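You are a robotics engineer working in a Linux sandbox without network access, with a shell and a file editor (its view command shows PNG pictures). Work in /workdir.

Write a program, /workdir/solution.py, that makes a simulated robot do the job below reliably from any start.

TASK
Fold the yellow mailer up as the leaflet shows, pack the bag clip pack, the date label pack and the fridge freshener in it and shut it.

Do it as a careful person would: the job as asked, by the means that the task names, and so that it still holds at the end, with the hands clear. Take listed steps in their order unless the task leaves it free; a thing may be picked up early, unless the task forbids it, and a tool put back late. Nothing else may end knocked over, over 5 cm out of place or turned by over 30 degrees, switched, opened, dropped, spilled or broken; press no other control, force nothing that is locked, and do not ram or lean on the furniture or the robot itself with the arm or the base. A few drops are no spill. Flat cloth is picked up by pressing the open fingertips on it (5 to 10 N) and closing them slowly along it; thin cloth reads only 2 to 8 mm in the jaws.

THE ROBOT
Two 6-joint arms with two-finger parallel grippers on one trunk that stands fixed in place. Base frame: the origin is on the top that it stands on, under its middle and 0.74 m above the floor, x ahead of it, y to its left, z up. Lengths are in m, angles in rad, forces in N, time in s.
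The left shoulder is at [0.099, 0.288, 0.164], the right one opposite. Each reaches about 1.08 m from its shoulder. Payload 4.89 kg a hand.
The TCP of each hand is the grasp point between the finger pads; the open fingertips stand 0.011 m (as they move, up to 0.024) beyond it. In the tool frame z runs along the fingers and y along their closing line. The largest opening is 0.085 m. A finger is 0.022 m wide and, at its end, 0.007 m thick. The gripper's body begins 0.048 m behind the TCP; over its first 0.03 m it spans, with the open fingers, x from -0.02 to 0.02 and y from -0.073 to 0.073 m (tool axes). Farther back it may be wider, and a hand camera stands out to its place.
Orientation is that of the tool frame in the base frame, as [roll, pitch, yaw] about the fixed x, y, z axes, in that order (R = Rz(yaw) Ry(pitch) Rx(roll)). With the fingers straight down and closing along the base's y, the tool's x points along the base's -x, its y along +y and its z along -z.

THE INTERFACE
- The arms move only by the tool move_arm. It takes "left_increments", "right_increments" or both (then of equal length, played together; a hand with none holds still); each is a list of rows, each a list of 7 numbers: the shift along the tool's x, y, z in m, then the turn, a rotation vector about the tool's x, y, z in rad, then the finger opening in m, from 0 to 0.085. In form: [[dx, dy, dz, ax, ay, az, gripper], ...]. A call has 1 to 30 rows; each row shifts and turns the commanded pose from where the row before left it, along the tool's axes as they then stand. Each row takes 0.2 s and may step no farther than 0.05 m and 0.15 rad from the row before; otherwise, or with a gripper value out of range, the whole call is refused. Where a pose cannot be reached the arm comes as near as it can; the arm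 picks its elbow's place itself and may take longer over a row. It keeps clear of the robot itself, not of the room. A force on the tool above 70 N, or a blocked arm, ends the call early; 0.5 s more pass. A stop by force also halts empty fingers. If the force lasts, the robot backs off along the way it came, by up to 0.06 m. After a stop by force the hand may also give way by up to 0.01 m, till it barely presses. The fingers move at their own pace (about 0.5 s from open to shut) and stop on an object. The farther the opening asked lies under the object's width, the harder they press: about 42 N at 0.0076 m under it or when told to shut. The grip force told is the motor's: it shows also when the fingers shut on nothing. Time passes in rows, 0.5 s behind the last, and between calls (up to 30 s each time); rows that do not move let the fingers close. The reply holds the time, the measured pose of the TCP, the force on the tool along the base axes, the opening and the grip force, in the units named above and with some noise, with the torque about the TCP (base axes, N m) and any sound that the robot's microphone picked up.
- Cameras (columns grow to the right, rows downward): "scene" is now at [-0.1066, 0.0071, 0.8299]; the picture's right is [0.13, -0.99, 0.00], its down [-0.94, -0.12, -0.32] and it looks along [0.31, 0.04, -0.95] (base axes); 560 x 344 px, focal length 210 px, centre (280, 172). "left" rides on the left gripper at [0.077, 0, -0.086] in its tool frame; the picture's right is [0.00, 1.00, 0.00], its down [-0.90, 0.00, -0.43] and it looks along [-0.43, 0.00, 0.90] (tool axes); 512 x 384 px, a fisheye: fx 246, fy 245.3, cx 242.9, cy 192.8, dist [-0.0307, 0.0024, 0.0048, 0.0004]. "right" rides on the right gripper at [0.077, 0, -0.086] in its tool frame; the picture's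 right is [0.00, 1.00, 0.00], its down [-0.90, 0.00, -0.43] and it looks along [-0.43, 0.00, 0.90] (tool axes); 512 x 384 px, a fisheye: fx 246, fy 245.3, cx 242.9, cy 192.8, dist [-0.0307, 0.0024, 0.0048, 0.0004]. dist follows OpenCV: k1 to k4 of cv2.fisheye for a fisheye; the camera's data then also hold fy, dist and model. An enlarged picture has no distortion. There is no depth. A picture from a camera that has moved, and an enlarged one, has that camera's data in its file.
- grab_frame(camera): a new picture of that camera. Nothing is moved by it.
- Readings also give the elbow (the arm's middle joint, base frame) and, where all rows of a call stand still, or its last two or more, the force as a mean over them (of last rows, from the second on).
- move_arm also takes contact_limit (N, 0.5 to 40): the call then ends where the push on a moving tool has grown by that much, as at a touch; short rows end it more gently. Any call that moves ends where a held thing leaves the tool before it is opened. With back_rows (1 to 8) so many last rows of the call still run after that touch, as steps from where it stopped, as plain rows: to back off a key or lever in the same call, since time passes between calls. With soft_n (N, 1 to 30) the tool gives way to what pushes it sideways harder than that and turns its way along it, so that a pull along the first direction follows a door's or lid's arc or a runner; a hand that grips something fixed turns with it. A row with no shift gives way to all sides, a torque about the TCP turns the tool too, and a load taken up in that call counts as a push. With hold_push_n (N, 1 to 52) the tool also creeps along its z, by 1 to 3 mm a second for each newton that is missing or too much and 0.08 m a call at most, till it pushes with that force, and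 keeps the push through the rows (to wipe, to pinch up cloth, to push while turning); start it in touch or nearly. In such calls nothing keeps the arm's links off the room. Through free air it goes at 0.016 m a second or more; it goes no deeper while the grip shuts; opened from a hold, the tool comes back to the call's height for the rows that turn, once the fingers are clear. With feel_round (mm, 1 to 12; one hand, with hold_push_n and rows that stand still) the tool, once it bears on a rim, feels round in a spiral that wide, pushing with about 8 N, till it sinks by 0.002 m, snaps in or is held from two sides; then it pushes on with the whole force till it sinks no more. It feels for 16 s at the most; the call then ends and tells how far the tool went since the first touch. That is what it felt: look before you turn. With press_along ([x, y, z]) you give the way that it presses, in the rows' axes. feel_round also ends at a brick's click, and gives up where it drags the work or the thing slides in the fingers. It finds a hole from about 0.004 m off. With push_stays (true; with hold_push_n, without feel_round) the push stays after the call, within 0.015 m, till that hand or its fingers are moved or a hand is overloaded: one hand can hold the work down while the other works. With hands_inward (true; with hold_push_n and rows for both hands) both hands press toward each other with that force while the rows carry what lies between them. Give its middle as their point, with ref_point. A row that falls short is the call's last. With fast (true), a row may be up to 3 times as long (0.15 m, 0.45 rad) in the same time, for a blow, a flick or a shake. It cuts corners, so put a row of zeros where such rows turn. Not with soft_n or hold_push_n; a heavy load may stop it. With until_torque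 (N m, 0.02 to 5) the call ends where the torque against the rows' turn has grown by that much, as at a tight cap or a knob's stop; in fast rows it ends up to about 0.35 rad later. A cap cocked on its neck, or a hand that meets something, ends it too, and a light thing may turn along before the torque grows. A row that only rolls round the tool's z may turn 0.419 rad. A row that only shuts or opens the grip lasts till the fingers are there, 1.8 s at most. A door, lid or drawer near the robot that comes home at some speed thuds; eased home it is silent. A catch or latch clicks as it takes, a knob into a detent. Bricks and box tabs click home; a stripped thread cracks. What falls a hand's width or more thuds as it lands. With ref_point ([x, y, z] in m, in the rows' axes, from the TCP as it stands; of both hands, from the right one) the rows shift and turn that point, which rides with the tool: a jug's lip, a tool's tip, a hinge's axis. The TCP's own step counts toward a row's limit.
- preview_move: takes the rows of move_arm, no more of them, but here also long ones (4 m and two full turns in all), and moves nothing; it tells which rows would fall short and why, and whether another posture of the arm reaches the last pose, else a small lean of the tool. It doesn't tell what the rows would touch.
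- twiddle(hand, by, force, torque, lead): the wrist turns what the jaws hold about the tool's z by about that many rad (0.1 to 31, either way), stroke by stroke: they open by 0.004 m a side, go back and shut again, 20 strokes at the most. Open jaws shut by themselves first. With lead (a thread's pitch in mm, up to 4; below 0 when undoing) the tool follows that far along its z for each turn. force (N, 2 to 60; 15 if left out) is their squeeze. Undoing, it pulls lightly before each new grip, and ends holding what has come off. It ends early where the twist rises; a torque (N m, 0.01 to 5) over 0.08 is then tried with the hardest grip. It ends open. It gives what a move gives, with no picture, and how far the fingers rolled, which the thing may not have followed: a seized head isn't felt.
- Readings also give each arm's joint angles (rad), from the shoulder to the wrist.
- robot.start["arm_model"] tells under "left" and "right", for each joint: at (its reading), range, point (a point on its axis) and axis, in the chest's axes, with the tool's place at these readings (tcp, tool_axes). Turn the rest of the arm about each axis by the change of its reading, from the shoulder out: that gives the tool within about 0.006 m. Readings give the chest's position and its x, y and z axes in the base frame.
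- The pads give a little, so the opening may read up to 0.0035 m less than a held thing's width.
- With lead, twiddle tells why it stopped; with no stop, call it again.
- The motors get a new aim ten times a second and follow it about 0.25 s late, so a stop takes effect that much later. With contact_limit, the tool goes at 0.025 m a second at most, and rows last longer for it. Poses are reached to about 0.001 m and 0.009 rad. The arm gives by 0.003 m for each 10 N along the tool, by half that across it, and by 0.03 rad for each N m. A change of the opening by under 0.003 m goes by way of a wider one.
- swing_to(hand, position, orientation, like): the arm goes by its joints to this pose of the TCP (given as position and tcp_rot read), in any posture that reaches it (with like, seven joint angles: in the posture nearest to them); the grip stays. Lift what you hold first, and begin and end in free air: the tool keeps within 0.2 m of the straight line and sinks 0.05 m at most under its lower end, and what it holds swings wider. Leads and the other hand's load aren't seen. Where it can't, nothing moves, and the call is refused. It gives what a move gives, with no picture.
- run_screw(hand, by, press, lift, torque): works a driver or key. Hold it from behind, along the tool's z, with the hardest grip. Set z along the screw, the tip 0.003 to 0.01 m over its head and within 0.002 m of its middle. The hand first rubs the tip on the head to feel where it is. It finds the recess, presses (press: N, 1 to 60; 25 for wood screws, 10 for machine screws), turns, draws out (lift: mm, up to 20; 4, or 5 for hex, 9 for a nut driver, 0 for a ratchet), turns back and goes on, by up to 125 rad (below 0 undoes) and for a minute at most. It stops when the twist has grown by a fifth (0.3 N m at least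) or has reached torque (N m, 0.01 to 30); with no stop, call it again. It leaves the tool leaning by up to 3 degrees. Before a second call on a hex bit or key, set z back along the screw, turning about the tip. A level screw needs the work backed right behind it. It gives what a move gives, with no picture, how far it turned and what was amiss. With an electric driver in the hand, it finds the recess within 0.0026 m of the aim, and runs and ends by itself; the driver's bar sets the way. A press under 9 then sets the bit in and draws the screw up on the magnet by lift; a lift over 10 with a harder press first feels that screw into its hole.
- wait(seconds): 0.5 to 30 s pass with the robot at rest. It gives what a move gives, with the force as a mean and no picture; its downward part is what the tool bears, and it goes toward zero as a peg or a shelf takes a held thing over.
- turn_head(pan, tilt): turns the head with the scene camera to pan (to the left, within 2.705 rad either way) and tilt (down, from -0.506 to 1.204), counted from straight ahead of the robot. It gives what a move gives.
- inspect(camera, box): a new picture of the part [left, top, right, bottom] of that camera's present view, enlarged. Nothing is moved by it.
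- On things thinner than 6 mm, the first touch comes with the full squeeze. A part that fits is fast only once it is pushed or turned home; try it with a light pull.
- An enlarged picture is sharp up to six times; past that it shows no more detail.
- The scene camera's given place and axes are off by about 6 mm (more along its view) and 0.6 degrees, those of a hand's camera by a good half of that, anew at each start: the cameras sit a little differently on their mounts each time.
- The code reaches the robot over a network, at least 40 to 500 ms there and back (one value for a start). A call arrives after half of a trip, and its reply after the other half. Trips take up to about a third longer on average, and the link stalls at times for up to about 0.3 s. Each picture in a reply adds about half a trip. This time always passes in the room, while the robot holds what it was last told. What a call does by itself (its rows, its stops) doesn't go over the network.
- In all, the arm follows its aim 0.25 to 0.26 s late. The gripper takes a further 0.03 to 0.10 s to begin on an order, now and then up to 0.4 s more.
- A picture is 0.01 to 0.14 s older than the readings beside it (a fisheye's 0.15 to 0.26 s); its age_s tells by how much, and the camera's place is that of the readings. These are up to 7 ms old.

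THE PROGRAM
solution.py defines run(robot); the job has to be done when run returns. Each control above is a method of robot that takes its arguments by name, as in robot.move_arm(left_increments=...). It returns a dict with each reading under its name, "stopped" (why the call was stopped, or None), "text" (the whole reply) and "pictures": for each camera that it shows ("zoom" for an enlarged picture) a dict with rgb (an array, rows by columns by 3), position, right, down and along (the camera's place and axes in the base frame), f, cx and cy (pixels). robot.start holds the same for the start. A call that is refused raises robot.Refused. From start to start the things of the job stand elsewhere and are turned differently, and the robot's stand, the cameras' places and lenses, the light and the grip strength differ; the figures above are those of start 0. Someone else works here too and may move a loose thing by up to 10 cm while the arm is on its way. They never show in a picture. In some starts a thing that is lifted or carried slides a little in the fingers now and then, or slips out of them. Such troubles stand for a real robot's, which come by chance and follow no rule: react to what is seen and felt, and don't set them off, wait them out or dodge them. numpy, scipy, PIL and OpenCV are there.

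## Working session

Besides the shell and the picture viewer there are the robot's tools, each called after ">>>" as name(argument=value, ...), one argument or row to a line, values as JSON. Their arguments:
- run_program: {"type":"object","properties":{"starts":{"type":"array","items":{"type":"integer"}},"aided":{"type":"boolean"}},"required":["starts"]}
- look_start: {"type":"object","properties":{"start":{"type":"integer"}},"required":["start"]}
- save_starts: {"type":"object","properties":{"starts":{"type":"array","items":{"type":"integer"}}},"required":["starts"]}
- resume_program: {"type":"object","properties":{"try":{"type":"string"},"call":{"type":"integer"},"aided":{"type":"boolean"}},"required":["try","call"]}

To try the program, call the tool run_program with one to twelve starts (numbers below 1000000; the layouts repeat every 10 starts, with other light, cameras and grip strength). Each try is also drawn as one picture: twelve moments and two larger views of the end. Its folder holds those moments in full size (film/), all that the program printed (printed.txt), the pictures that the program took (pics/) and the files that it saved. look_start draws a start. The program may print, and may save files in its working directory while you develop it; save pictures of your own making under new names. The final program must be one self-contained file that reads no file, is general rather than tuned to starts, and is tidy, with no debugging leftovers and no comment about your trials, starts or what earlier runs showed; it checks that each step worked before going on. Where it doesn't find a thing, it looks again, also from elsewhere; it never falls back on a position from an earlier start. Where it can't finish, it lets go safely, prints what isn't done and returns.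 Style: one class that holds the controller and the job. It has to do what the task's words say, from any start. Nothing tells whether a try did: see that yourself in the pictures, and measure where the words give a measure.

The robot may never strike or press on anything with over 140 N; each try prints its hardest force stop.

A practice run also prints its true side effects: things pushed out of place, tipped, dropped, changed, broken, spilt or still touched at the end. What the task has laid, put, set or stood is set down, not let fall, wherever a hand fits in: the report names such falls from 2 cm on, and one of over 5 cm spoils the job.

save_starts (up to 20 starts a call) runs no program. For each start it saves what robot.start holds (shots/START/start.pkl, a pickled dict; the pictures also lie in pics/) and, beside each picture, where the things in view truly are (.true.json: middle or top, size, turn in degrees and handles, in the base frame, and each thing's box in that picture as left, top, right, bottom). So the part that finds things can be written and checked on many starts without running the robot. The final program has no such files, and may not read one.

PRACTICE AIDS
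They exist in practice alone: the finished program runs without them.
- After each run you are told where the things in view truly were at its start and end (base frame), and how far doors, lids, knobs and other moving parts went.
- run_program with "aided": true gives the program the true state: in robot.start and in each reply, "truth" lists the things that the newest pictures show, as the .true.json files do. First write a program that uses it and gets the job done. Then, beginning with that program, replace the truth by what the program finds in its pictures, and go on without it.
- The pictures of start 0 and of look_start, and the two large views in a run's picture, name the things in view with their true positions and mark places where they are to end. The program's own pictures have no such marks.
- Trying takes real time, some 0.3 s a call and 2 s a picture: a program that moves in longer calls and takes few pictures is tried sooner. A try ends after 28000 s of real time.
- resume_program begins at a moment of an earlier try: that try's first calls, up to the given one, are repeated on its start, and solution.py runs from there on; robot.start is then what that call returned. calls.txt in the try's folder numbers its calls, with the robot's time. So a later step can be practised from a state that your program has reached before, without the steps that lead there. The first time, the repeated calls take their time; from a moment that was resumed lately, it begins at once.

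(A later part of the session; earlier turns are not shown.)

```bash
cd /workdir && sed -n 270,290p src/10_motion.py; sed -n 1,14p src/15_look.py; cat dev/dbg.py dev/t1.py dev/lg.sh; ls runs | tail -15
```

```text
    def make_way(self, hand, wait=None):
        """Send the other hand to where it waits."""
        wait = wait or self.rest_poses(OTHER[hand])[0]
        if np.linalg.norm(wait[0] - self.aim[OTHER[hand]][0]) > 0.02:
            if capsule_gaps(self.arm(OTHER[hand], wait), self.arm(hand)).min() < 0.03:
                self.travel(hand, self.rest_poses(hand)[0])
            self.travel(OTHER[hand], wait)

    def approach(self, poses):
        """Bring both hands to their poses, the one first whose place is free."""
        def gap(hand):
            return capsule_gaps(self.arm(hand, poses[hand]), self.arm(OTHER[hand])).min()

        first = max(HANDS, key=gap)
        if gap(first) < 0.03:
            self.make_way(first)
        for hand in (first, OTHER[first]):
            self.travel(hand, poses[hand])

    # ---- Looking ----

    def view(self, camera, box=None):
        """A new picture, or an enlarged part of one, with the robot's own parts marked as hidden."""
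        return self.view_of(camera, self.picture(camera, box))

    def view_of(self, camera, picture):
        parts = [(MAST[0], MAST[0] + (MAST[1] - MAST[0]) * [[1], [1], [0.7]], MAST[2])]
        for hand in HANDS:
            start, end, radius = (part[:12 if hand == camera else 13] for part in self.arm(hand))
            parts.append((start, end, radius * np.where(np.arange(len(radius)) < 8, 1.12, 1)))
        view = make_view(picture, tuple(map(np.concatenate, zip(*parts))))
        view.camera, view.given = camera, (view.position, view.axes)


import os, pickle, copy, sys, time
np.set_printoptions(precision=4, suppress=True, linewidth=200)
LOG = open('log.txt', 'w'); STATES = open('state.pkl', 'wb')
def log(*a): print(*a, file=LOG, flush=True)
START = int(os.path.basename(os.getcwd()).split('start')[-1].split('_')[0]) if 'start' in os.getcwd() else int(os.environ.get('START', 5))
TABLES = {0:(-.33,.39,-.62,.72),1:(-.38,.34,-.58,.77),2:(-.33,.39,-.63,.72),3:(-.33,.39,-.63,.72),4:(-.33,.39,-.63,.72),9:(-.38,.34,-.67,.68),
          5:(-.10,.61,-.72,.62),6:(-.10,.62,-.82,.53),7:(-.14,.58,-.87,.48),8:(-.10,.62,-.82,.53)}
LEAF={0:(-.06,.443,81),1:(-.073,.51,78),2:(-.072,.425,80.5),3:(-.055,.43,84),4:(-.075,.48,79.5),9:(-.068,.40,84),5:(.334,-.43,259),6:(.373,-.478,258),7:(.253,-.595,256),8:(.35,-.548,259.5)}
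def crease_key(n):
    w = n.split()[2:]
    s = {'right': 1, 'left': -1}.get(w[0])
    if s is None: return {'front wall': 'front', 'back wall': 'back', 'lid': 'lid', 'tuck flap': 'flap'}.get(' '.join(w))
    return ({'outer wall': 'outer', 'wall top': 'top', 'inner wall': 'inner', 'front ear': 'front ear', 'back ear': 'back ear', 'lid wing': 'wing'}[' '.join(w[1:])], s)
def short(k): return k if isinstance(k, str) else ('R' if k[1] > 0 else 'L') + ''.join(x[0] for x in k[0].split()) + ('' if ' ' in k[0] else k[0][1:3])
class Spy:
    def __init__(s, r): s.r = r; s.last = {}
    def __getattr__(s, n):
        f = getattr(s.r, n)
        if n not in ('grab_frame', 'inspect'): return f
        def g(**k): s.last = f(**k); return s.last
        return g
class Dev(MailerJob):
    KEEP = 'aim opening place creases packs room table'.split()
    verbose = True
    def __init__(s, robot):
        super().__init__(Spy(robot)); s.S = {}; s.n = 0
    def truth_room(s):
        sys.path.insert(0, '/workdir/dev'); from room import room_points
        s.table = TABLES[START % 10]; s.walls = (min(s.table[0], -.3), s.table[1] + (.015 if s.table[1] > .5 else .45))
        face = leaflet_face(np.linspace(-0.215, 0.215, 12), np.linspace(0.005, 0.31, 8))
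        s.room = placed(np.concatenate([face, face[::2] * (1, -0.25, 1) + (0, 0.195, 0)]), LEAF[START % 10])
    def resume(s, run):
        S = {}; f = open('/workdir/runs/%s/state.pkl' % run, 'rb')
        try:
            while True: k, v = pickle.load(f); S[k] = v
        except EOFError: pass
        k = min(S, key=lambda t: abs(t - s.reply['clock']))
        log('resumed', k, s.reply['clock']); s.__dict__.update(S[k]); s.read(s.robot.start); s.overview = s.view('scene')
    def save(s):
        pickle.dump((s.reply['clock'], s.state()), STATES); STATES.flush()
    def mark(s, name):
        s.save(); log('#### MARK', name, 'clock', s.reply['clock'])
    def loc(s, p): return turn(UP, -s.place[2]) @ (p - (s.place[0], s.place[1], 0))
    def move(s, paths, step=0.045, goes_on=3, **o):
        if goes_on < 3: log('   (going on)')
        r = super().move(paths, step, goes_on, **o)
        import traceback; caller = [f.name for f in traceback.extract_stack()[::-1] if f.name not in ('move', 'go', 'go_both', 'follow')][0]
        if s.verbose or r:
            for h, poses in paths.items():
                p, R = s.measured(h); M = turn(UP, -s.place[2])
                snd = [l for l in s.reply['text'].split('\n') if not l.startswith(('left', 'right', 'clock', 'chest', 'head', 'truth', 'stops so far', 'stopped'))]
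                log('%.1f' % s.reply['clock'], caller, h[0], np.round(s.loc(p) * 1000).astype(int), 'e', np.round(M @ (p - poses[-1][0]) * 1000, 1), 'F', np.round(M @ s.force(h)).astype(int),
                    'w%.1f' % (s.reply[h + '_gripper_width'] * 1000) + ('/%.0fN' % s.reply[s.real(h) + '_grip_force'] if 1.5 < s.reply[s.real(h) + '_grip_force'] and s.reply[h + '_gripper_width'] > .0008 else ''), ('H%s' % np.round(M @ s.force(OTHER[h])).astype(int) if len(paths) == 1 and np.linalg.norm(s.force(OTHER[h])) > 2 else ''), (str(r)[15:300 if s.n < 1 else 60] if r else ''), *[x[:120] for x in snd], *([s.reply['text'].split('out of reach')[1][:220]] if r == 'out of reach' else []))
        s.n += bool(r); s.save()
        return r
    def parking(s, name, free):
        r = super().parking(name, free); log('PARK', name, r); return r
    def drag_pack(s, name, free):
        a = s.packs[name].copy(); super().drag_pack(name, free); log('PARK drag', name, a, s.packs.get(name))
    def stroke(s, route):
        r = super().stroke(route); log('STROKE', s.place, len(r['left']), len(route), [(np.round(s.loc(p[0][0]) * 1000), p[0][1][0, 2].round(1)) for p in r.values()]); return r
    def plan(s, hand, pose):
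        try: return super().plan(hand, pose)
        except Failed:
            scene = (max(pose[2], s.opening[hand]), s.arm(OTHER[hand]), s.obstacles())
            pickle.dump((hand, pose, s.state(), {k: v for k, v in s.reply.items() if k[:4] in ('left', 'righ')}), open('noway%d.pkl' % len(s.dead_ends), 'wb'))
            for p in (s.aim[hand], pose):
                q = joints_for(hand, *p[:2]); log('  NOWAY', hand, p[0].round(3), p[1][:, 2].round(2), 'q', None if q is None else q.round(2), (s.clearances(hand, q, *scene) * 1000).round(), 'other', s.aim[OTHER[hand]][0].round(2))
            raise
    frozen = False
    def take_aim(s, h):
        if not s.frozen: super().take_aim(h)
    def note(s, *a):
        import traceback; log('  note', *a, [f.name for f in traceback.extract_tb(a[-1].__traceback__)][1:] if isinstance(a[-1], Exception) else '')
    def truth(s, *cams):
        T = {}
        for c in cams:
            for t in map(s.mirror_truth, s.robot.grab_frame(camera=s.real(c)).get('truth', [])): T[t['name']] = t
        return T
    def show(s, T, tag):
        o = []
        for n, t in T.items():
            if 'now' in t and abs(t['now']) > 1.4: o.append('%s=%.0f' % (short(crease_key(n)), t['now']))
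            elif n == 'yellow mailer': o.insert(0, 'M%s/%s/t%s' % (np.round(s.loc(np.array(t['centre'])) * 1000), t['yaw'], t['tilt']))
        log('  TRUTH', tag, *o)
    def check(s, tag, *cams):
        if CHECKS and 'truth' in s.robot.start: s.show(s.truth(*(cams or ('left', 'right'))), tag)
    T = {}; shots = []; count = 0
    def mirror_truth(s, t):
        if not s.mirrored: return t
        t = dict(t); t['name'] = t['name'].replace('left', '@').replace('right', 'left').replace('@', 'right')
        if 'centre' in t: t['centre'] = t['centre'] * MIRROR
        if 'yaw' in t: t['yaw'] = round((-t['yaw']) % 360 - 180, 1)
        return t
    def picture(s, camera, box):
        pic = super().picture(camera, box)
        for t in map(s.mirror_truth, s.robot.last.get('truth', [])): Dev.T[t['name']] = t
        Dev.shots.append((camera, {**pic, 'rgb': cv2.imencode('.png', pic['rgb'])[1]}, {k: v for k, v in s.reply.items() if k[:4] in ('left', 'righ')}, dict(s.opening), box))
        return pic
    def state(s): return copy.deepcopy({k: v for k, v in s.__dict__.items() if k not in ('robot', 'reply', 'S', 'n', 'random', 'overview', 'verbose', 'look_around')})
    def record(s, kind, f, *a):
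        outer = (Dev.T, Dev.shots); Dev.T, Dev.shots = {}, []; before = s.state(); Dev.count += 1; number = Dev.count; t = time.process_time()
        try: return f(*a)
        finally:
            os.makedirs('looks', exist_ok=True)
            pickle.dump(dict(kind=kind, args=a, before=before, after=s.state(), shots=Dev.shots, truth=Dev.T, clock=s.reply['clock']), open('looks/%03d_%s.pkl' % (number, kind), 'wb'))
            s.report(kind, number, a, before, time.process_time() - t)
    def true_place(s, T):
        m = T['yellow mailer']; yaw = m['yaw']
        return np.array([m['centre'][0], m['centre'][1], s.place[2] + (yaw - s.place[2] + 180) % 360 - 180])
    def report(s, kind, number, a, before, cpu):
        T = Dev.T; o = []
        if kind in ('locate', 'calibrate', 'confirm') and 'yellow mailer' in T:
            e = (s.place - s.true_place(T)) * (1000, 1000, 1); o.append('err %s' % e.round(1))
            bad = {crease_key(n): t['now'] for n, t in T.items() if 'now' in t and abs(t['now'] - s.creases[crease_key(n)]) > 2.5}
            o += ['%s%+.0f' % (short(k), s.creases[k] - v) for k, v in bad.items()]
            if GUARD and kind == 'locate':
                if np.abs(e / ((3.5, 3.5, 2) if s.calibrated else (10, 10, 3))).max() > 1: s.place = s.true_place(T); o.append('OVERRIDE place')
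                for k, v in bad.items():
                    if abs(v - s.creases[k]) > 6: s.creases[k] = v; o.append('OVERRIDE ' + short(k))
        if kind in ('survey', 'find_packs', 'look_at_pack'):
            for n in PACKS if kind != 'look_at_pack' else a[1:]:
                if n in T and n in s.packs: e = s.packs[n] - (*T[n]['centre'][:2], T[n]['yaw']); o.append('%s %s' % (n[:3], np.round([e[0] * 1000, e[1] * 1000, (e[2] + 90) % 180 - 90], 1)))
                elif n not in s.packed: o.append(n[:3] + (' ?' if n in s.packs else ' NOT FOUND'))
        if kind == 'survey': o += [np.round(s.table, 2), np.round(s.walls, 2), s.room[:1]]
        if kind == 'calibrate': o += [(c, np.round(m * (1000, 1000, 1000, 1, 1, 1), 1)) for c, m in s.mounts.items()]
        log('  LOOK', number, kind, 'clock', s.reply['clock'], 'pics', len(Dev.shots), 'cpu %.0f' % cpu, *s.last, *o); s.last = ()
        if kind == 'locate':
            if T: s.show(T, 'locate')
            else: log('  SEEN', s.place, *['%s=%.0f' % (short(k), v) for k, v in s.creases.items() if abs(v) > 1.4])
        s.save()
    last = ()
    def fit(s, *a):
        r = super().fit(*a); s.last = ['share %.2f' % r.share] + ['%s~%.1f' % (short(k), r.spread[k]) for k in s.loose]; return r
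    def locate(s, trust=0.07): return s.record('locate', super().locate, trust)
    def confirm(s): return s.record('confirm', super().confirm)
    def calibrate(s): return s.record('calibrate', super().calibrate)
    def find_packs(s): return s.record('find_packs', super().find_packs)
    def look_at_pack(s, *a): return s.record('look_at_pack', super().look_at_pack, *a)
    def spot_packs(s, views, names):
        r = super().spot_packs(views, names)
        log('  spot', len(views), [(n[:3], s.packs[n].round(3), match(views, pack_template(n), s.packs[n][None])[0].round(1)) for n in names if n in s.packs]); return r
    def find_leaflet(s, views):
        r = super().find_leaflet(views); log('  leaflet', r); return r
    def find_table(s, views, far):
        pickle.dump(dict(shots=Dev.shots, truth=Dev.T, far=far), open('survey.pkl', 'wb')); return super().find_table(views, far)
    stage = 0
    def persist(s, stage, *a):
        Dev.called = getattr(Dev, 'called', -1) + 1
        if Dev.called < s.stage: return
        if Dev.called > UNTIL: raise SystemExit
        s.stage = Dev.called; s.mark('%d %s %s' % (Dev.called, stage.__name__, a))
        return super().persist(stage, *a)
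    def seed(s):
        s.truth_room()
        d = pickle.load(open('/workdir/dev/layouts.pkl', 'rb'))[START % 10]
        s.place = np.array(d['yellow mailer']); s.packs = {n: np.array(d.get(n, (.195, .426, 0))) for n in PACKS}
        if s.room[:, 1].sum() > 0:
            s.mirrored = True; s.room = s.room * MIRROR; s.table = (*s.table[:2], -s.table[3], -s.table[2]); s.begin(s.robot.now)
            s.place = s.place * (1, -1, -1) - (0, 0, 180); s.packs = {n: p * (1, -1, -1) for n, p in s.packs.items()}


def run(robot):
    j = Dev(robot)
    try: main(j)
    except SystemExit: log('STOPPED AS ASKED')
    except Exception as e:
        import traceback; log('FAIL', repr(e), [(f.name, f.lineno) for f in traceback.extract_tb(e.__traceback__)][1:]); print('FAIL', repr(e))


GUARD, CHECKS, UNTIL = False, True, 99
def main(j):
    j.run(); log('END', j.reply['clock'])
# sh dev/lg.sh RUN_startS t0 t1  : compact log between two clocks
awk -v a=$2 -v b=$3 '{ if ($1 ~ /^[0-9.]+$/) t=$1; else if ($1=="LOOK") t=$5; if (t+0>=a && t+0<=b) print }' /workdir/runs/$1/log.txt | grep -v "${V:- travel \| bear_down \| lean_on \| press \| scoop \|going on\| release \| draw_back }" | sed "s/  LOOK \([0-9]*\) \([a-z_]*\) clock/LK\1 \2/; s/TRUTH locate//; s/; the comm.*//; s/ cpu [0-9]*//; s/'//g; s/  */ /g; s/\[ /[/g; s/\. / /g" | cut -c1-${W:-150}
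065_start14
065_start15
065_start17
065_start18
065_start19
066_start20
066_start21
066_start22
066_start23
066_start24
066_start25
066_start26
066_start27
066_start28
066_start29
```

```bash
cd /workdir && cat src/07_sight.py; cat dev/rp.py; cat dev/ev.py
```

```text
def projected(view, points):
    """Column and row of points in a picture."""
    local = (points - view.position) @ view.axes
    radius = np.hypot(local[..., 0], local[..., 1]) + 1e-9
    bent = np.interp(np.arctan2(radius, local[..., 2]), *view.lens)
    return view.centre + view.focal * local[..., :2] * (bent / radius)[..., None]


def kinds_at(view, points):
    """What a picture shows at these points."""
    pixels = np.clip(projected(view, points), 0, np.array(view.kinds.shape[::-1]) - 1).astype(int)
    return view.kinds[pixels[..., 1], pixels[..., 0]]


def make_view(picture, robot_parts):
    """A picture with its lens, how yellow each pixel is, and what kind of thing each pixel shows."""
    angles = np.linspace(0, 1.5, 1500)
    radii = angles * np.polyval([*picture["dist"][::-1], 1], angles ** 2) if "dist" in picture else np.tan(angles)
    view = SimpleNamespace(position=np.array(picture["position"], float), lens=(angles, radii),
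                           axes=np.column_stack([picture[way] for way in ("right", "down", "along")]),
                           focal=np.array([picture["f"], picture.get("fy", picture["f"])]),
                           centre=np.array([picture["cx"], picture["cy"]]))
    rgb = cv2.GaussianBlur(picture["rgb"].astype(np.float32), (0, 0), 0.7)
    height, width = rgb.shape[:2]
    flat = (np.stack(np.meshgrid(np.arange(2, width, 4), np.arange(2, height, 4)), -1) - view.centre) / view.focal
    radius = np.linalg.norm(flat, axis=-1, keepdims=True) + 1e-9
    angle = np.interp(radius, radii, angles)
    rays = (np.concatenate([flat / radius * np.sin(angle), np.cos(angle)], -1) @ view.axes.T).reshape(-1, 3)
    ends = view.position + rays * np.clip(view.position[2] / np.maximum(-rays[:, 2:], 1e-3), 0.01, 1.5)
    hidden = capsule_gaps((np.broadcast_to(view.position, ends.shape), ends, np.zeros(len(ends))), robot_parts).min(1) < 0.002
    hidden |= angle.ravel() > (1.05 if "dist" in picture else 1.5)
    near = ~hidden & (ends[:, 2] < 1e-6) & (np.abs(ends[:, :2] - (0.13, 0)) < (0.21, 0.5)).all(1)

    red, green, blue = np.moveaxis(rgb, -1, 0)
    light = red + green + blue + 20
    blueness = (blue - red) / light
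    samples = np.column_stack([part[2::4, 2::4].ravel() for part in (blueness, light)])
    samples = samples[near & (samples[:, 0] > 0)]
    table_blueness, table_light = np.median(samples, 0) if len(samples) > 30 else (0.14, 350)
    view.yellow = (red + green) / 2 - blue
    view.dark = light < 0.42 * table_light
    view.kinds = np.select(
        [cv2.resize(hidden.reshape(flat.shape[:2]).astype(np.uint8), (width, height), interpolation=cv2.INTER_NEAREST) > 0,
         (blueness < -0.17) & (green - blue > 0.4 * (red - blue)) & (red > green),
         (red - green > 0.09 * light) & (green - blue < 0.3 * (red - blue)),
         green - np.maximum(red, blue) > 0.03 * light,
         (blueness > table_blueness + 0.11) & (green - red < 0.62 * (blue - red)),
         (blueness > min(0.42 * table_blueness, table_blueness - 0.075)) & (light < 1.7 * table_light),
         light > 1.2 * table_light],
        [HIDDEN, YELLOW, RED, GREEN, BLUE, TABLE, WHITE], GREY)
    view.kinds[[0, -1]] = view.kinds[:, [0, -1]] = HIDDEN
    return view


def template(*parts):
    """Points of a thing, each with what it counts to see each kind of thing there. parts: (points, {kind: gain})."""
    return (np.concatenate([points for points, _ in parts]),
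            np.concatenate([np.tile([gains.get(kind, 0) for kind in range(8)], (len(points), 1)) / len(points) for points, gains in parts]))


def grid(*axes_values):
    return np.reshape(np.meshgrid(*axes_values, indexing="ij"), (len(axes_values), -1)).T


def match(views, thing, places):
    """How well the pictures show a thing at each of these places."""
    (points, gains), scores = thing, []
    for some in np.array_split(places, len(places) * len(points) // 100000 + 1):
        spot = some[:, :1] + 1j * some[:, 1:2] + np.exp(1j * np.radians(some[:, 2:])) * (points[:, 0] + 1j * points[:, 1])
        moved = np.stack([spot.real, spot.imag, np.broadcast_to(points[:, 2], spot.shape)], -1)
        scores.append(sum(gains[np.arange(len(points)), kinds_at(view, moved)].sum(1) for view in views))
    return np.concatenate(scores)


def best_match(views, thing, places, step):
    """The score and the place at which a thing fits best, refined from the best of places that are step apart."""
    found = []
    for place in places[np.argsort(-match(views, thing, places))[:4]]:
        for share in (0.5, 0.25, 0.12, 0.06):
            around = place + grid(*[np.arange(-2, 3)] * 3) * step * share
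            scores = match(views, thing, around)
            place = around[scores >= scores.max() - 1e-9].mean(0)
        found.append((scores.max(), place))
    return max(found, key=lambda each: each[0], default=(0.0, None))


def pack_template(name):
    """The top of a pack: a white stripe with print on it between two coloured ones."""
    length, width, height = PACKS[name]
    along, own = np.linspace(-0.47, 0.47, 13) * length, PACK_COLOURS[name]
    others = {YELLOW: -1, RED: -1, GREEN: -1, BLUE: -1, TABLE: -0.2 if own == BLUE else -1}
    rim = outline_points(np.array([(1, 1), (-1, 1), (-1, -1), (1, -1)]) * (length / 2 + 0.005, width / 2 + 0.005), 0.008)
    return template((grid(along, np.array([-0.43, -0.25, 0.25, 0.43]) * width, [height]), {**others, own: 0.9}),
                    (grid(along, np.array([-0.13, 0, 0.13]) * width, [height]), {**others, own: -0.1, WHITE: 0.8, GREY: 0.3}),
                    (np.column_stack([rim, np.full(len(rim), height)]), {TABLE: 0.2, YELLOW: 0.2, WHITE: -0.6}),
                    (grid(np.array([-0.6, -0.54, 0.54, 0.6]) * length, np.array([-0.13, 0.13]) * width, [height]), {WHITE: -0.6}))


def blank_template():
    inside = cKDTree(FLAT_POINTS)
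    around = grid(np.arange(-0.28, 0.29, 0.02), np.arange(-0.16, 0.34, 0.02), [0])
    around = around[np.abs(inside.query(around)[0] - 0.027) < 0.008]
    return template((FLAT_POINTS[::6], {YELLOW: 1, TABLE: -1, WHITE: -1, GREY: -0.3}), (around, {YELLOW: -1}))


def leaflet_face(across, up):
    """Points on the leaflet, which leans back on its prop."""
    lean = np.radians(LEAFLET_LEAN)
    return grid(across, up) @ [(1, 0, 0), (0, np.sin(lean), np.cos(lean))]


def leaflet_template():
    columns, rows = np.array([-0.135, 0, 0.135]), np.array([0.05, 0.14, 0.23])
    paper = np.concatenate([leaflet_face([-0.203, -0.068, 0.068, 0.203], rows + 0.04), leaflet_face(np.linspace(-0.2, 0.2, 7), [0.006, 0.29])])
    return template((leaflet_face(columns, rows), {YELLOW: 1.2, WHITE: -0.3, GREY: -0.2, TABLE: -1}), (paper, {WHITE: 0.4, GREY: 0.2, YELLOW: -1, TABLE: -1}),
                    (grid(np.linspace(-0.2, 0.2, 7), [-0.012], [0]), {TABLE: 0.3, WHITE: -0.3}))


def blank_rim():
    """Points along the edges of all panels: panel, point, way along the edge, way out, and whether the card is cut there."""
    rows = []
    for number, (_, _, _, outline) in enumerate(PANELS.values()):
        corners = np.column_stack([outline, np.zeros(len(outline))])
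        for a, b in zip(corners, np.roll(corners, -1, 0)):
            along, count = unit(b - a), int(np.linalg.norm(b - a) / 0.008)
            out = cross(along, UP) * np.sign(cross(along, UP) @ (a - corners.mean(0)))
            rows += [(number, a + (b - a) * (i + 0.5) / count, along, out) for i in range(count)]
    panel, point, along, out = map(np.array, zip(*rows))
    return panel, point, along, out, ~on_panels(np.repeat((point + 0.0015 * out)[:, None], len(PANELS), 1)).any(1)


def on_panels(points):
    """For points of the flat blank, one for each panel in every row, whether each lies on its panel."""
    pixels = np.clip((points[..., :2] + 0.32) * 2000, 0, 1279).astype(int)
    return PANEL_MAP[pixels[..., 1], pixels[..., 0]] == np.arange(len(PANELS))


def panel_map():
    picture = np.full((1280, 1280), 255, np.uint8)
    for number, (_, _, _, outline) in enumerate(PANELS.values()):
        cv2.fillConvexPoly(picture, ((np.array(outline) + 0.32) * 2000).astype(np.int32), number)
    return picture


def panels_met(origin, points, rotations, shifts):
    """For the ray to each point: at how many times the point's distance it meets each panel, if it does."""
    start = np.einsum("pij,pi->pj", rotations, origin - shifts)
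    ways = ((points - origin) @ rotations).transpose(1, 0, 2)
    times = -start[:, 2] / (ways[..., 2] + 1e-12)
    return np.where(on_panels(start + times[..., None] * ways) & (times > 0), times, np.inf)


def edges_in(view, place, creases, reach, panels):
    """Look for the card's edges within reach of where they should be.

    For each piece of edge that should show: its panel, its point, the way across it, how far along that way it is
    seen, how clearly, and the size of a pixel there.
    """
    rotations, shifts = map(np.array, zip(*panel_frames(place, creases).values()))
    panel, point, along, out, cut = (part[panels[RIM[0]]] for part in RIM)
    point, along, out = (np.einsum("nij,nj->ni", rotations[panel], part) for part in (point, along, out))
    normal, ray = rotations[panel, :, 2], point + shifts[panel] - view.position
    distance = np.linalg.norm(ray, axis=1, keepdims=True)
    across = np.cross(along, ray / distance)
    length = np.linalg.norm(across, axis=1, keepdims=True) + 1e-9
    across *= np.sign((across * out).sum(1, keepdims=True)) / length
    pixel, face = distance / view.focal[0], -np.sign((normal * ray).sum(1, keepdims=True)) * normal
    point = view.position + ray + CARD / 2 * np.where(cut[:, None], face, across)
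    cut_shows = cut & (-CARD * (face * across).sum(1) > 0.8 * pixel[:, 0])
    inner, outer = (panels_met(view.position, point + side * (1.5 * pixel + 0.001) * across, rotations, shifts) for side in (-1, 1))
    inner[np.arange(len(panel)), panel] = outer[np.arange(len(panel)), panel] = np.inf
    shows = (np.minimum(inner, outer).min(1) > 1) & (cut_shows | np.isinf(outer.min(1))) & (length[:, 0] > 0.35)
    shows &= ((across * out).sum(1) * 0.04 > 3 * pixel[:, 0]) & (distance[:, 0] > 0.06)
    shows &= (kinds_at(view, point[:, None] + np.array([-4, 4])[:, None] * (pixel * across)[:, None]) != HIDDEN).all(1)
    panel, point, across, pixel = (part[shows] for part in (panel, point, across, pixel))
    if not len(panel):
        return panel, point, across, *np.zeros((3, 0))

    span = reach + 1.5 * pixel
    offsets = span * np.linspace(-1, 1, 25)

    def sample(picture, shift):
        spots = projected(view, point[:, None] + (offsets + shift)[..., None] * across[:, None]).astype(np.float32) - 0.5
        return cv2.remap(picture, spots, None, cv2.INTER_LINEAR)

    half = np.maximum(1.2 * pixel, span / 20)
    inside = sample(view.yellow, -half)
    drop = (inside - sample(view.yellow, half)) / (inside.max(1, keepdims=True).clip(30) + 20) * (inside > 25)
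    drop *= sample(view.dark.astype(np.float32), CARD + 3 * pixel) < 0.5
    best = np.argmax((drop * (1 - 0.5 * (offsets / span) ** 2))[:, 1:-1], 1) + 1
    before, peak, after = (drop[np.arange(len(best)), best + i] for i in (-1, 0, 1))
    between = np.clip((after - before) / (2 * np.maximum(2 * peak - before - after, 1e-6)), -1, 1)
    return panel, point, across, span[:, 0] * ((best + between) / 12 - 1), np.clip((peak - 0.15) / 0.25, 0, 1), pixel[:, 0]


def edges_found(views, place, creases, reach, panels):
    """For each piece of edge that should show, how well it does: from 0 to 1."""
    seen = [edges_in(view, place, creases, reach, panels)[3:] for view in views]
    return np.concatenate([clear / (1 + (off / (0.6 * reach + pixel)) ** 4) for off, clear, pixel in seen])


def table_through(views, place, creases, panels):
    """At how many points well inside these panels the pictures show the table instead."""
    points = np.concatenate([(0.8 * own + 0.2 * own.mean(0)) @ rotation.T + shift for own, (rotation, shift), used
                             in zip(PANEL_POINTS.values(), panel_frames(place, creases).values(), panels) if used])
    return sum((kinds_at(view, points) == TABLE).sum() for view in views)


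def edge_equations(view, place, creases, reach, panels):
    """Weighted equations for the changes that would bring the edges to where they are seen.

    Columns: the mailer's place (3), the creases, the camera's shift and turn (6), and the right-hand side.
    """
    panel, point, across, off, clear, pixel = edges_in(view, place, creases, reach, panels)
    frames, columns = panel_frames(place, creases), [across[:, 0], across[:, 1]]
    pivots = [(frames["floor"][1], UP, True)]
    for name, (_, at, way, _) in list(PANELS.items())[1:]:
        rotation, shift = frames[name]
        pivots.append((rotation @ (*at, 0) + shift, rotation @ (way[1], -way[0], 0), CARRIES[name][panel]))
    columns += [np.radians(np.cross(point - pivot, across) @ axis) * carried for pivot, axis, carried in pivots]
    camera = -np.column_stack([across, np.radians(np.cross(point - view.position, across)).reshape(-1, 3)])
    noise = np.hypot(0.0006, 0.5 * pixel)
    weight = clear / noise / (1 + (off / (0.3 * reach + noise)) ** 2)
    return np.column_stack([*columns, camera, off]) * weight[:, None]


def carries(name, other):
    return other is not None and (name == other or carries(name, PANELS[other][0]))


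WORK_AREA = np.concatenate([grid(np.arange(0.15, 0.43, 0.02), np.arange(-0.29, 0.3, 0.02), [0]),
                            grid(np.arange(0.15, 0.35, 0.02), np.arange(0.3, 0.41, 0.02), [0])])
PANEL_MAP = panel_map()
RIM = blank_rim()
CARRIES = {name: np.array([carries(name, other) for other in PANELS]) for name in PANELS}
"""offline replay helpers"""
import sys,glob,pickle; sys.path.insert(0,'/workdir/dev')
import numpy as np, cv2
exec(''.join(open(f).read() for f in sorted(glob.glob('/workdir/src/*.py'))))
np.set_printoptions(precision=3, suppress=True, linewidth=200)
COL=np.array([(0,0,0),(120,120,120),(130,170,200),(255,210,0),(255,255,255),(255,0,0),(0,200,0),(0,0,255)],np.uint8)
def load(path):
    d=pickle.load(open(glob.glob('/workdir/runs/'+path)[0],'rb')); j=MailerJob.__new__(MailerJob); j.__dict__.update(d['before']); j.random=np.random.default_rng(0); j.note=j.check=lambda *a:None
    j.views=[]
    for cam,pic,reply,opening,box in d['shots']:
        j.reply=reply; j.opening=opening; pic={**pic,'rgb':cv2.imdecode(pic['rgb'],-1)}; v=j.view_of(cam,pic); v.rgb=pic['rgb']; j.views.append(v)
    return j,d
def ck(n):
    w = n.split()[2:]; s = {'right': 1, 'left': -1}.get(w[0])
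    if s is None: return {'front wall': 'front', 'back wall': 'back', 'lid': 'lid', 'tuck flap': 'flap'}.get(' '.join(w))
    return ({'outer wall': 'outer', 'wall top': 'top', 'inner wall': 'inner', 'front ear': 'front ear', 'back ear': 'back ear', 'lid wing': 'wing'}[' '.join(w[1:])], s)
def true_creases(d): return {ck(n):t['now'] for n,t in d['truth'].items() if 'now' in t}
def overlay(v,place,creases,col=(255,0,255)):
    im=v.rgb.copy()
    for name,(R,s) in panel_frames(place,creases).items():
        P=np.insert(outline_points(PANELS[name][3],.01),2,0,axis=1)@R.T+s
        cv2.polylines(im,[(projected(v,P)*8).astype(np.int32)],True,col,1,cv2.LINE_AA,3)
    return im
def sheet(ims,cols,scale=1.0):
    h=max(i.shape[0] for i in ims); w=max(i.shape[1] for i in ims); out=np.zeros((h*((len(ims)+cols-1)//cols),w*cols,3),np.uint8)
    for k,i in enumerate(ims): out[k//cols*h:k//cols*h+i.shape[0],k%cols*w:k%cols*w+i.shape[1]]=i
    cv2.imwrite('/workdir/pics/a.png',cv2.resize(out,None,fx=scale,fy=scale,interpolation=cv2.INTER_AREA)[...,::-1])
"""offline evaluation of locate: python3 dev/ev.py 'RUNGLOB' [loose filter]"""
exec(open('/workdir/dev/rp.py').read())
def short(k): return k if isinstance(k, str) else ('R' if k[1] > 0 else 'L') + ''.join(x[0] for x in k[0].split()) + ('' if ' ' in k[0] else k[0][1:3])
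def patch(j):
    c=j.creases
    if j.loose==('front',) and c['front']==80: c.update({'front':82,('front ear',1):-19,('front ear',-1):-19})
    if j.loose[:1]==('back',) and c['back']==74: c.update({'back':76,('back ear',1):-6,('back ear',-1):-6})
    for s in (1,-1):
        if c['top',s]==5: c['top',s]=0
        if c['top',s]==8: c['top',s]=0; c['inner',s]=29
def one(p):
    d=pickle.load(open(p,'rb')); tag=' '.join(map(short,d['before']['loose']))
    if not d['before']['calibrated'] or 'yellow mailer' not in d['truth'] or (len(sys.argv)>2 and tag not in sys.argv[2].split(',')): return
    j,d=load(p[len('/workdir/runs/'):]); patch(j); T=true_creases(d); m=d['truth']['yellow mailer']; out=[]
    for n in sorted({3,len(j.views)}):
        f=j.fit_mailer(j.views[:n],*(d['args'] or (0.07,))); e=(f.place-(*m['centre'][:2],m['yaw']))*(1000,1000,1); e[2]=(e[2]+180)%360-180
        out.append('n%d s%.2f '%(n,f.share)+' '.join('~%.1f'%f.spread[k] for k in j.loose)+(' E%s'%e.round(1) if abs(e).max()>2 else '')+''.join(' %s%+.0f'%(short(k),f.creases[k]-v) for k,v in T.items() if abs(f.creases[k]-v)>3.5))
    return '%-14s %s %s | '%(tag,p.split('/')[3][9:],p.split('/')[-1][:3])+' | '.join(out)
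if __name__=='__main__':
    from multiprocessing import Pool
    for r in sorted(filter(None,Pool(2).map(one,sorted(glob.glob('/workdir/runs/'+sys.argv[1]+'/looks/*locate*'))))): print(r)
```

```bash
cd /workdir && grep MARK runs/066_start28/log.txt; t=$(grep "MARK 5" runs/066_start28/log.txt | awk '{print $NF}'); V=" bear_down \|going on" sh dev/lg.sh 066_start28 $(echo "$t-12"|bc) $(echo "$t+110"|bc)
```

```text
#### MARK 0 survey () clock 0.0
#### MARK 1 lay_out () clock 17.2
#### MARK 2 front_wall () clock 206.4
#### MARK 3 back_wall () clock 252.9
#### MARK 4 side_wall (1,) clock 331.2
#### MARK 5 side_wall (-1,) clock 515.5bash: bc: command not found
bash: bc: command not found
```

View /workdir/runs/066_start28/film.png

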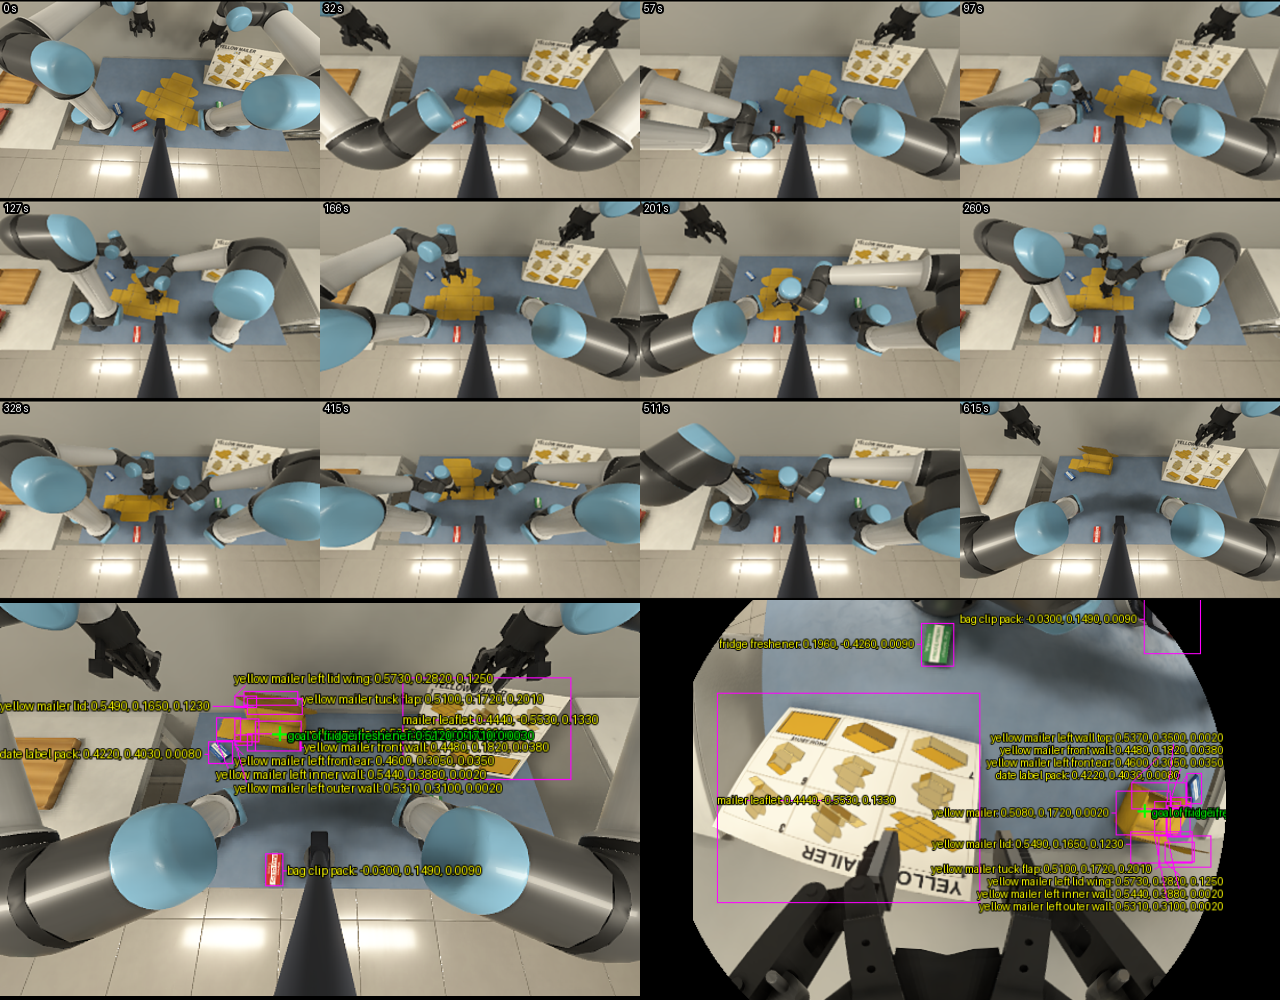

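```bash
cd /workdir && V=" bear_down \|going on" sh dev/lg.sh 066_start28 505 560; echo; sh dev/lg.sh 066_start28 252 332
```

```text
505.8 lock_side r [101 -22 103] e [0.4 -0.8 0.6] F [-1 0 0] w44.8 H[1 0 5] 
507.0 draw_back r [99 -35 141] e [-1.7 -0.6 0.5] F [0 0 0] w44.8 H[1 0 7] 
508.5 draw_back l [-91 57 29] e [0.1 0.1 0.9] F [0 0 0] w44.9 
510.5 draw_back l [-174 58 87] e [0.6 0.9 0.3] F [0 0 0] w44.9 
515.5 travel l [-60 -2 308] e [-0.1 -2.4 -1.6] F [0 0 0] w69.9 
LK27 locate 515.5 pics 4 share 0.77 Rout~0.3 err [0.8 1.4 0.6] Rtop-4 Rfe-5 Rout-3
 M[1 -1 2.]/-95.0/t0 Lwin=-10 Lbe=2 Rtop=77 Rfe=90 Rinn=102 Rout=90 Lfe=-20 lid=11 Rbe=90 front=83 back=90
#### MARK 5 side_wall (-1,) clock 515.5
520.4 travel r [104 -13 102] e [0.2 1.4 -0.8] F [1 0 -1] w50.7 
526.4 travel l [-49 -3 137] e [1 0.5 -0.3] F [0 -1 0] w0.0 
LK28 confirm 526.4 pics 3 share 0.77 err [-3.2 2.4 -2.4] Rtop-4 Rfe-5
 note RETRY the mailer has been moved [side_wall, bend_lid_back, hold_and_approach, confirm, record, confirm, expect]
528.7 draw_back l [-49 -21 173] e [0.5 1.5 1.1] F [1 -1 1] w0.0 
529.9 draw_back r [118 -13 141] e [0.4 0.2 0.8] F [-1 0 0] w50.7 
LK29 locate 529.9 pics 3 share 0.74 err [0.6 1.2 0.1] Rwin+4 Rtop-4 Rfe-5
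 M[1 -1 2.]/-92.0/t0 Rtop=77 lid=11 Rfe=90 Lwin=-10 Rinn=102 Rout=90 Rbe=90 front=83 Lfe=-20 back=90
532.5 travel r [104 -13 106] e [0.3 0.9 2.8] F [3 -2 8] w51.3 
533.9 travel l [-51 -4 137] e [-1.4 -1.1 -0.5] F [1 1 1] w0.0 H[2 -1 7] 
LK30 confirm 533.9 pics 3 share 0.27 err [-5.4 -2.8 -0.9] Rtop-4 Rfe-5 lid-33
537.2 press r [102 -13 87] e [-1.4 1.3 20.8] F [5 -18 49] w51.4 
540.3 bend_lid_back l [-50 114 126] e [0.2 1.5 0.3] F [0 -1 2] w0.0 
 TRUTH lid back M[-12 66 12.]/-106.0/t11 Rfe=90 lid=41 Rtop=76 Rout=90 Rinn=103 Lwin=-10 Rbe=90 front=83 back=82 Lbe=2
542.0 bend_lid_back l [-51 38 152] e [-1.2 -0.5 -1.4] F [0 0 1] w0.0 
LK31 locate 542.0 pics 3 share 0.64 lid~0.6 flap~0.6 err [1.3 1.3 0.4] Rtop-3 Rfe-5 flap+3 Rinn-3 Rwin+10
 M[2 -1 5.]/-107.0/t2 Rtop=76 Rfe=90 Rout=90 Rinn=103 Rbe=90 lid=30 front=83 Lwin=-10 Lfe=-20 back=82
 note RETRY the lid does not stay back [side_wall, bend_lid_back, expect]
545.6 draw_back l [-22 -57 188] e [0.8 -0.4 0.8] F [0 0 -1] w0.0 
547.3 draw_back r [155 -43 126] e [-0.3 -0.4 -0.4] F [1 1 0] w50.8 
LK32 locate 547.3 pics 3 share 0.66 err [0.9 0.6 0.6] Rwin+7 Rtop-3 Rfe-5 Rinn-3 lid-3 Lwin-5
 M[1 -1 5.]/-107.0/t2 Rtop=76 Rfe=90 Rout=90 Rinn=103 lid=30 Rbe=90 Lwin=-10 front=83 Lfe=-20 back=82
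550.8 travel l [-50 -1 138] e [-0.1 1.8 -0.1] F [0 0 0] w0.0 
552.5 travel r [103 -13 104] e [-0.5 0.6 0.4] F [1 0 2] w50.8 
LK33 confirm 552.5 pics 3 share 0.42 err [-7.1 -4.4 -1.4] Rtop-3 Rfe-5 Rinn-3 lid-19 Lwin-5
556.0 press r [101 -15 88] e [-2.2 -0.7 21.6] F [4 -16 47] w51.1/2N 
559.0 bend_lid_back l [-50 111 126] e [-0.1 -1 0.4] F [-1 -1 2] w0.0 
 TRUTH lid back M[-19 68 10.]/-122.0/t9 lid=39 Rfe=90 Rtop=76 Rout=90 Rinn=103 Lwin=-10 Rbe=90 front=83 back=82 Lbe=2

252.9 fold_front l [29 -93 113] e [-0.9 1.4 -0.5] F [0 0 0] w0.0 H[1 3 28] 
LK15 locate 252.9 pics 3 share 0.76 front~0.5 err [-0.5 0.5 0.4] Rwin-5
 M[0 0 2.]/-91.0/t0 front=80 Rfe=-20 Lfe=-20
#### MARK 3 back_wall () clock 252.9
LK16 locate 281.1 pics 3 share 0.81 lid~0.7 flap~1.1 err [0.4 -1.3 0.3]
 M[-1 -0 2.]/-91.0/t0 front=80 Rfe=-20 lid=7
LK17 confirm 291.8 pics 3 share 0.82 err [0.4 -0.3 0.3]
297.1 raise_back l [56 324 3] e [1 1.5 -0.6] F [0 0 -1] w0.0 H[0 -2 26] 
305.2 raise_back l [56 192 194] e [0.8 0.3 0.6] F [0 1 0] w0.0 H[1 -1 26] 
 TRUTH rising M[-1 -1 2.]/-91.0/t0 flap=5 Rfe=-20 lid=33 front=79 back=33
308.7 raise_back l [56 -107 163] e [0.6 -0 -0.5] F [0 1 0] w0.0 H[1 -1 26] 
 TRUTH up M[-1 -1 2.]/-91.0/t0 flap=4 Rfe=-20 lid=29 front=79 back=115
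312.3 raise_back l [54 222 224] e [-0.9 -0.1 -1 ] F [0 -1 0] w0.0 H[1 -2 26] 
LK18 locate 312.3 pics 3 share 0.80 back~0.5 lid~0.8 flap~0.7 err [-0 -0.5 0.3] flap+4 lid-3
 M[-0 0 2.]/-91.0/t0 Rfe=-20 lid=16 front=79 back=51
327.9 fold_back l [81 16 34] e [0.9 3 8.3] F [1 3 20] w0.0 H[1 -2 31] 
 TRUTH over M[-0 0 2.]/-91.0/t0 Rbe=-12 back=144 Rfe=-20 lid=14 front=77 Lbe=-12
331.2 fold_back l [80 148 70] e [-0.4 0.7 0.7] F [-1 0 0] w0.0 H[1 -2 31] 
LK19 locate 331.2 pics 3 share 0.72 back~0.4 lid~0.6 flap~0.6 err [-0.2 -0.8 0.4] flap+3
 M[-1 0 2.]/-91.0/t0 Rbe=-2 Rfe=-20 lid=14 back=73 front=75 Lbe=-2
#### MARK 4 side_wall (1,) clock 331.2
```

```bash
cd /workdir && for s in 20 22 23 29 25 26 27; do echo == $s; grep -h "TRUTH rising\|TRUTH up\|TRUTH over" runs/066_start$s/log.txt | head -4| cut -c1-130; grep -B1 "MARK [45]" runs/066_start$s/log.txt | grep TRUTH | cut -c1-150; done; sh dev/lg.sh 066_start27 235 300
```

```text
== 20
  TRUTH over M[-1. -1.  2.]/-89.0/t0 front=152 Rfe=-46 Lfe=-46
  TRUTH rising M[ 0. -1.  4.]/-89.0/t0 flap=4 Rout=-2 Rfe=-20 lid=12 front=81 back=49
  TRUTH up M[ 0. -1.  2.]/-89.0/t0 flap=3 Rfe=-20 lid=8 front=81 back=130
  TRUTH over M[-0. -1.  2.]/-89.0/t0 Rbe=-14 back=144 Rfe=-20 front=80 Lbe=-14
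  TRUTH locate M[-0. -1.  2.]/-89.0/t0 Rbe=-4 Rfe=-20 back=75 front=80
  TRUTH locate M[ 1. -2.  2.]/-95.0/t0 Rtop=77 Rfe=90 Rinn=102 Rout=90 Lfe=-20 Rbe=90 front=83 back=90
== 22
  TRUTH over M[-0.  0.  2.]/-91.0/t0 front=152 Rfe=-45 Lfe=-45
  TRUTH rising M[ 0. -1.  4.]/-92.0/t0 flap=4 Rout=-2 Rfe=-20 lid=12 front=79 back=49
  TRUTH up M[ 0. -1.  2.]/-92.0/t0 flap=3 Rfe=-20 lid=8 front=79 back=129
  TRUTH over M[ 0. -0.  2.]/-92.0/t0 Rbe=-12 back=143 Rfe=-20 front=79 Lbe=-12
  TRUTH locate M[0. 1. 2.]/-92.0/t0 Rbe=-2 Rfe=-20 back=72 front=79
  TRUTH locate M[ 0. -1.  2.]/-96.0/t0 Lwin=-3 Rtop=84 Rfe=90 Rinn=95 Rout=90 Rbe=90 Lfe=-19 front=84 back=90
== 23
  TRUTH over M[0. 0. 2.]/-91.0/t0 front=152 Rfe=-44 Lfe=-44
  TRUTH rising M[ 0. -1.  3.]/-91.0/t0 flap=4 Rout=-2 Rfe=-20 lid=12 front=80 back=49
  TRUTH up M[ 0. -1.  2.]/-91.0/t0 flap=3 Rfe=-20 lid=8 front=80 back=129
  TRUTH over M[ 0. -0.  2.]/-91.0/t0 Rbe=-14 back=144 Rfe=-20 front=80 Lbe=-14
  TRUTH locate M[-0.  0.  2.]/-91.0/t0 Rbe=-4 Rfe=-20 back=74 front=80 Lbe=-4
  TRUTH locate M[ 1. -1.  2.]/-95.0/t0 Lwin=-2 Rtop=80 Rfe=90 Rinn=100 Rout=90 Lfe=-19 Rbe=90
== 29
  TRUTH over M[-2.  0.  2.]/-89.0/t0 front=152 Rfe=-45 Lfe=-45
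  TRUTH rising M[-2.  1.  2.]/-88.0/t0 flap=4 Rfe=-20 lid=12 back=50 front=80
  TRUTH up M[-2.  1.  2.]/-88.0/t0 flap=3 Rfe=-20 lid=8 front=80 back=130
  TRUTH over M[-2.  0.  2.]/-88.0/t0 Rbe=-14 back=144 Rfe=-20 front=80 Lbe=-14
  TRUTH locate M[-1.  1.  2.]/-88.0/t0 Rbe=-5 Rfe=-20 back=74 front=80
  TRUTH locate M[ 1. -1.  2.]/-95.0/t0 Lwin=-4 Rtop=77 Rfe=90 Rinn=102 Rout=90 Rbe=90 front=83 back=90
== 25
  TRUTH over M[-1.  0.  2.]/-89.0/t0 front=152 Rfe=-44 Lfe=-44
  TRUTH rising M[-1. -1.  2.]/-89.0/t0 flap=5 Rfe=-20 lid=35 front=78 back=32
  TRUTH up M[-1. -1.  2.]/-89.0/t0 flap=4 Rfe=-20 lid=30 front=78 back=114
  TRUTH over M[-1. -0.  2.]/-89.0/t0 Rbe=-13 back=144 Rfe=-20 lid=14 front=76 Lbe=-13
  TRUTH locate M[-1. -0.  2.]/-89.0/t0 Rbe=-2 Rfe=-20 lid=14 back=73 front=74
  TRUTH locate M[ 0. -0.  2.]/-97.0/t0 Lwin=-10 Lbe=2 Rtop=79 Rfe=90 Rinn=101 Rout=90 Lfe=-19
== 26
  TRUTH over M[-1. -1.  2.]/-91.0/t0 front=151 Rfe=-41 Lfe=-41
  TRUTH rising M[-0. -1.  2.]/-91.0/t0 flap=5 Rfe=-18 lid=34 front=79 back=33
  TRUTH up M[-0. -1.  2.]/-91.0/t0 flap=4 Rfe=-18 lid=28 front=79 back=114
  TRUTH over M[-0. -0.  2.]/-91.0/t0 Rbe=-12 back=143 Rfe=-18 lid=14 front=77 Lbe=-12
  TRUTH locate M[-0. -1.  2.]/-91.0/t0 Rbe=-2 Rfe=-18 lid=13 back=73 front=75
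  TRUTH locate M[ 1. -1.  2.]/-95.0/t0 Lwin=-8 Lbe=2 Rtop=80 Rfe=90 Rinn=99 Rout=90 Lfe=-18
== 27
  TRUTH over M[-1.  0.  2.]/-90.0/t0 front=151 Rfe=-41 Lfe=-41
  TRUTH rising M[-1. -1.  2.]/-90.0/t0 flap=5 Rfe=-18 lid=36 front=78 back=31
  TRUTH up M[-1. -1.  2.]/-90.0/t0 flap=4 Rfe=-18 lid=31 front=78 back=113 Lfe=-18
  TRUTH over M[-1.  0.  2.]/-90.0/t0 Rbe=-11 back=143 Rfe=-18 lid=15 front=76 Lbe=-11
  TRUTH locate M[-0.  1.  2.]/-90.0/t0 Rfe=-18 lid=15 back=72 front=76
  TRUTH locate M[ 1. -1.  2.]/-94.0/t0 Lwin=-10 Lbe=2 Rtop=82 Rfe=90 Rinn=97 Rout=90 Lfe=-17
LK13 confirm 241.2 pics 3 share 0.82 err [0.6 -0.7 0.1]
245.8 raise_back l [54 325 2] e [-1.5 0.9 -0 ] F [0 0 1] w0.0 H[3 -2 24] 
253.7 raise_back l [55 191 190] e [1.1 0.6 -0.5] F [0 1 0] w0.0 H[4 -1 24] 
 TRUTH rising M[-1 -1 2.]/-90.0/t0 flap=5 Rfe=-18 lid=36 front=78 back=31
257.0 raise_back l [54 -103 161] e [-0.7 0.7 0.1] F [1 1 0] w0.0 H[3 0 24] 
 TRUTH up M[-1 -1 2.]/-90.0/t0 flap=4 Rfe=-18 lid=31 front=78 back=113 Lfe=-18
 note RETRY a move was stopped: stopped in row 14 (left hand): the arm was blocked (hand on something outside)
LK14 locate 265.0 pics 3 share 0.85 back~0.4 lid~0.5 flap~0.5 err [-0.5 -0.5 0.3]
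 M[-1 0 2.]/-90.0/t0 lid=16 Rfe=-18 back=50 front=78
LK15 confirm 277.1 pics 3 share 0.66 err [-0.5 -0.5 0.3]
 TRUTH over M[-1 0 2.]/-90.0/t0 Rbe=-11 back=143 Rfe=-18 lid=15 front=76 Lbe=-11
LK16 locate 288.5 pics 3 share 0.73 back~0.4 lid~0.6 flap~0.6 err [-0.7 -0.3 0.3] Rfe-4
 M[-0 1 2.]/-90.0/t0 Rfe=-18 lid=15 back=72 front=76
#### MARK 4 side_wall (1,) clock 288.5
```

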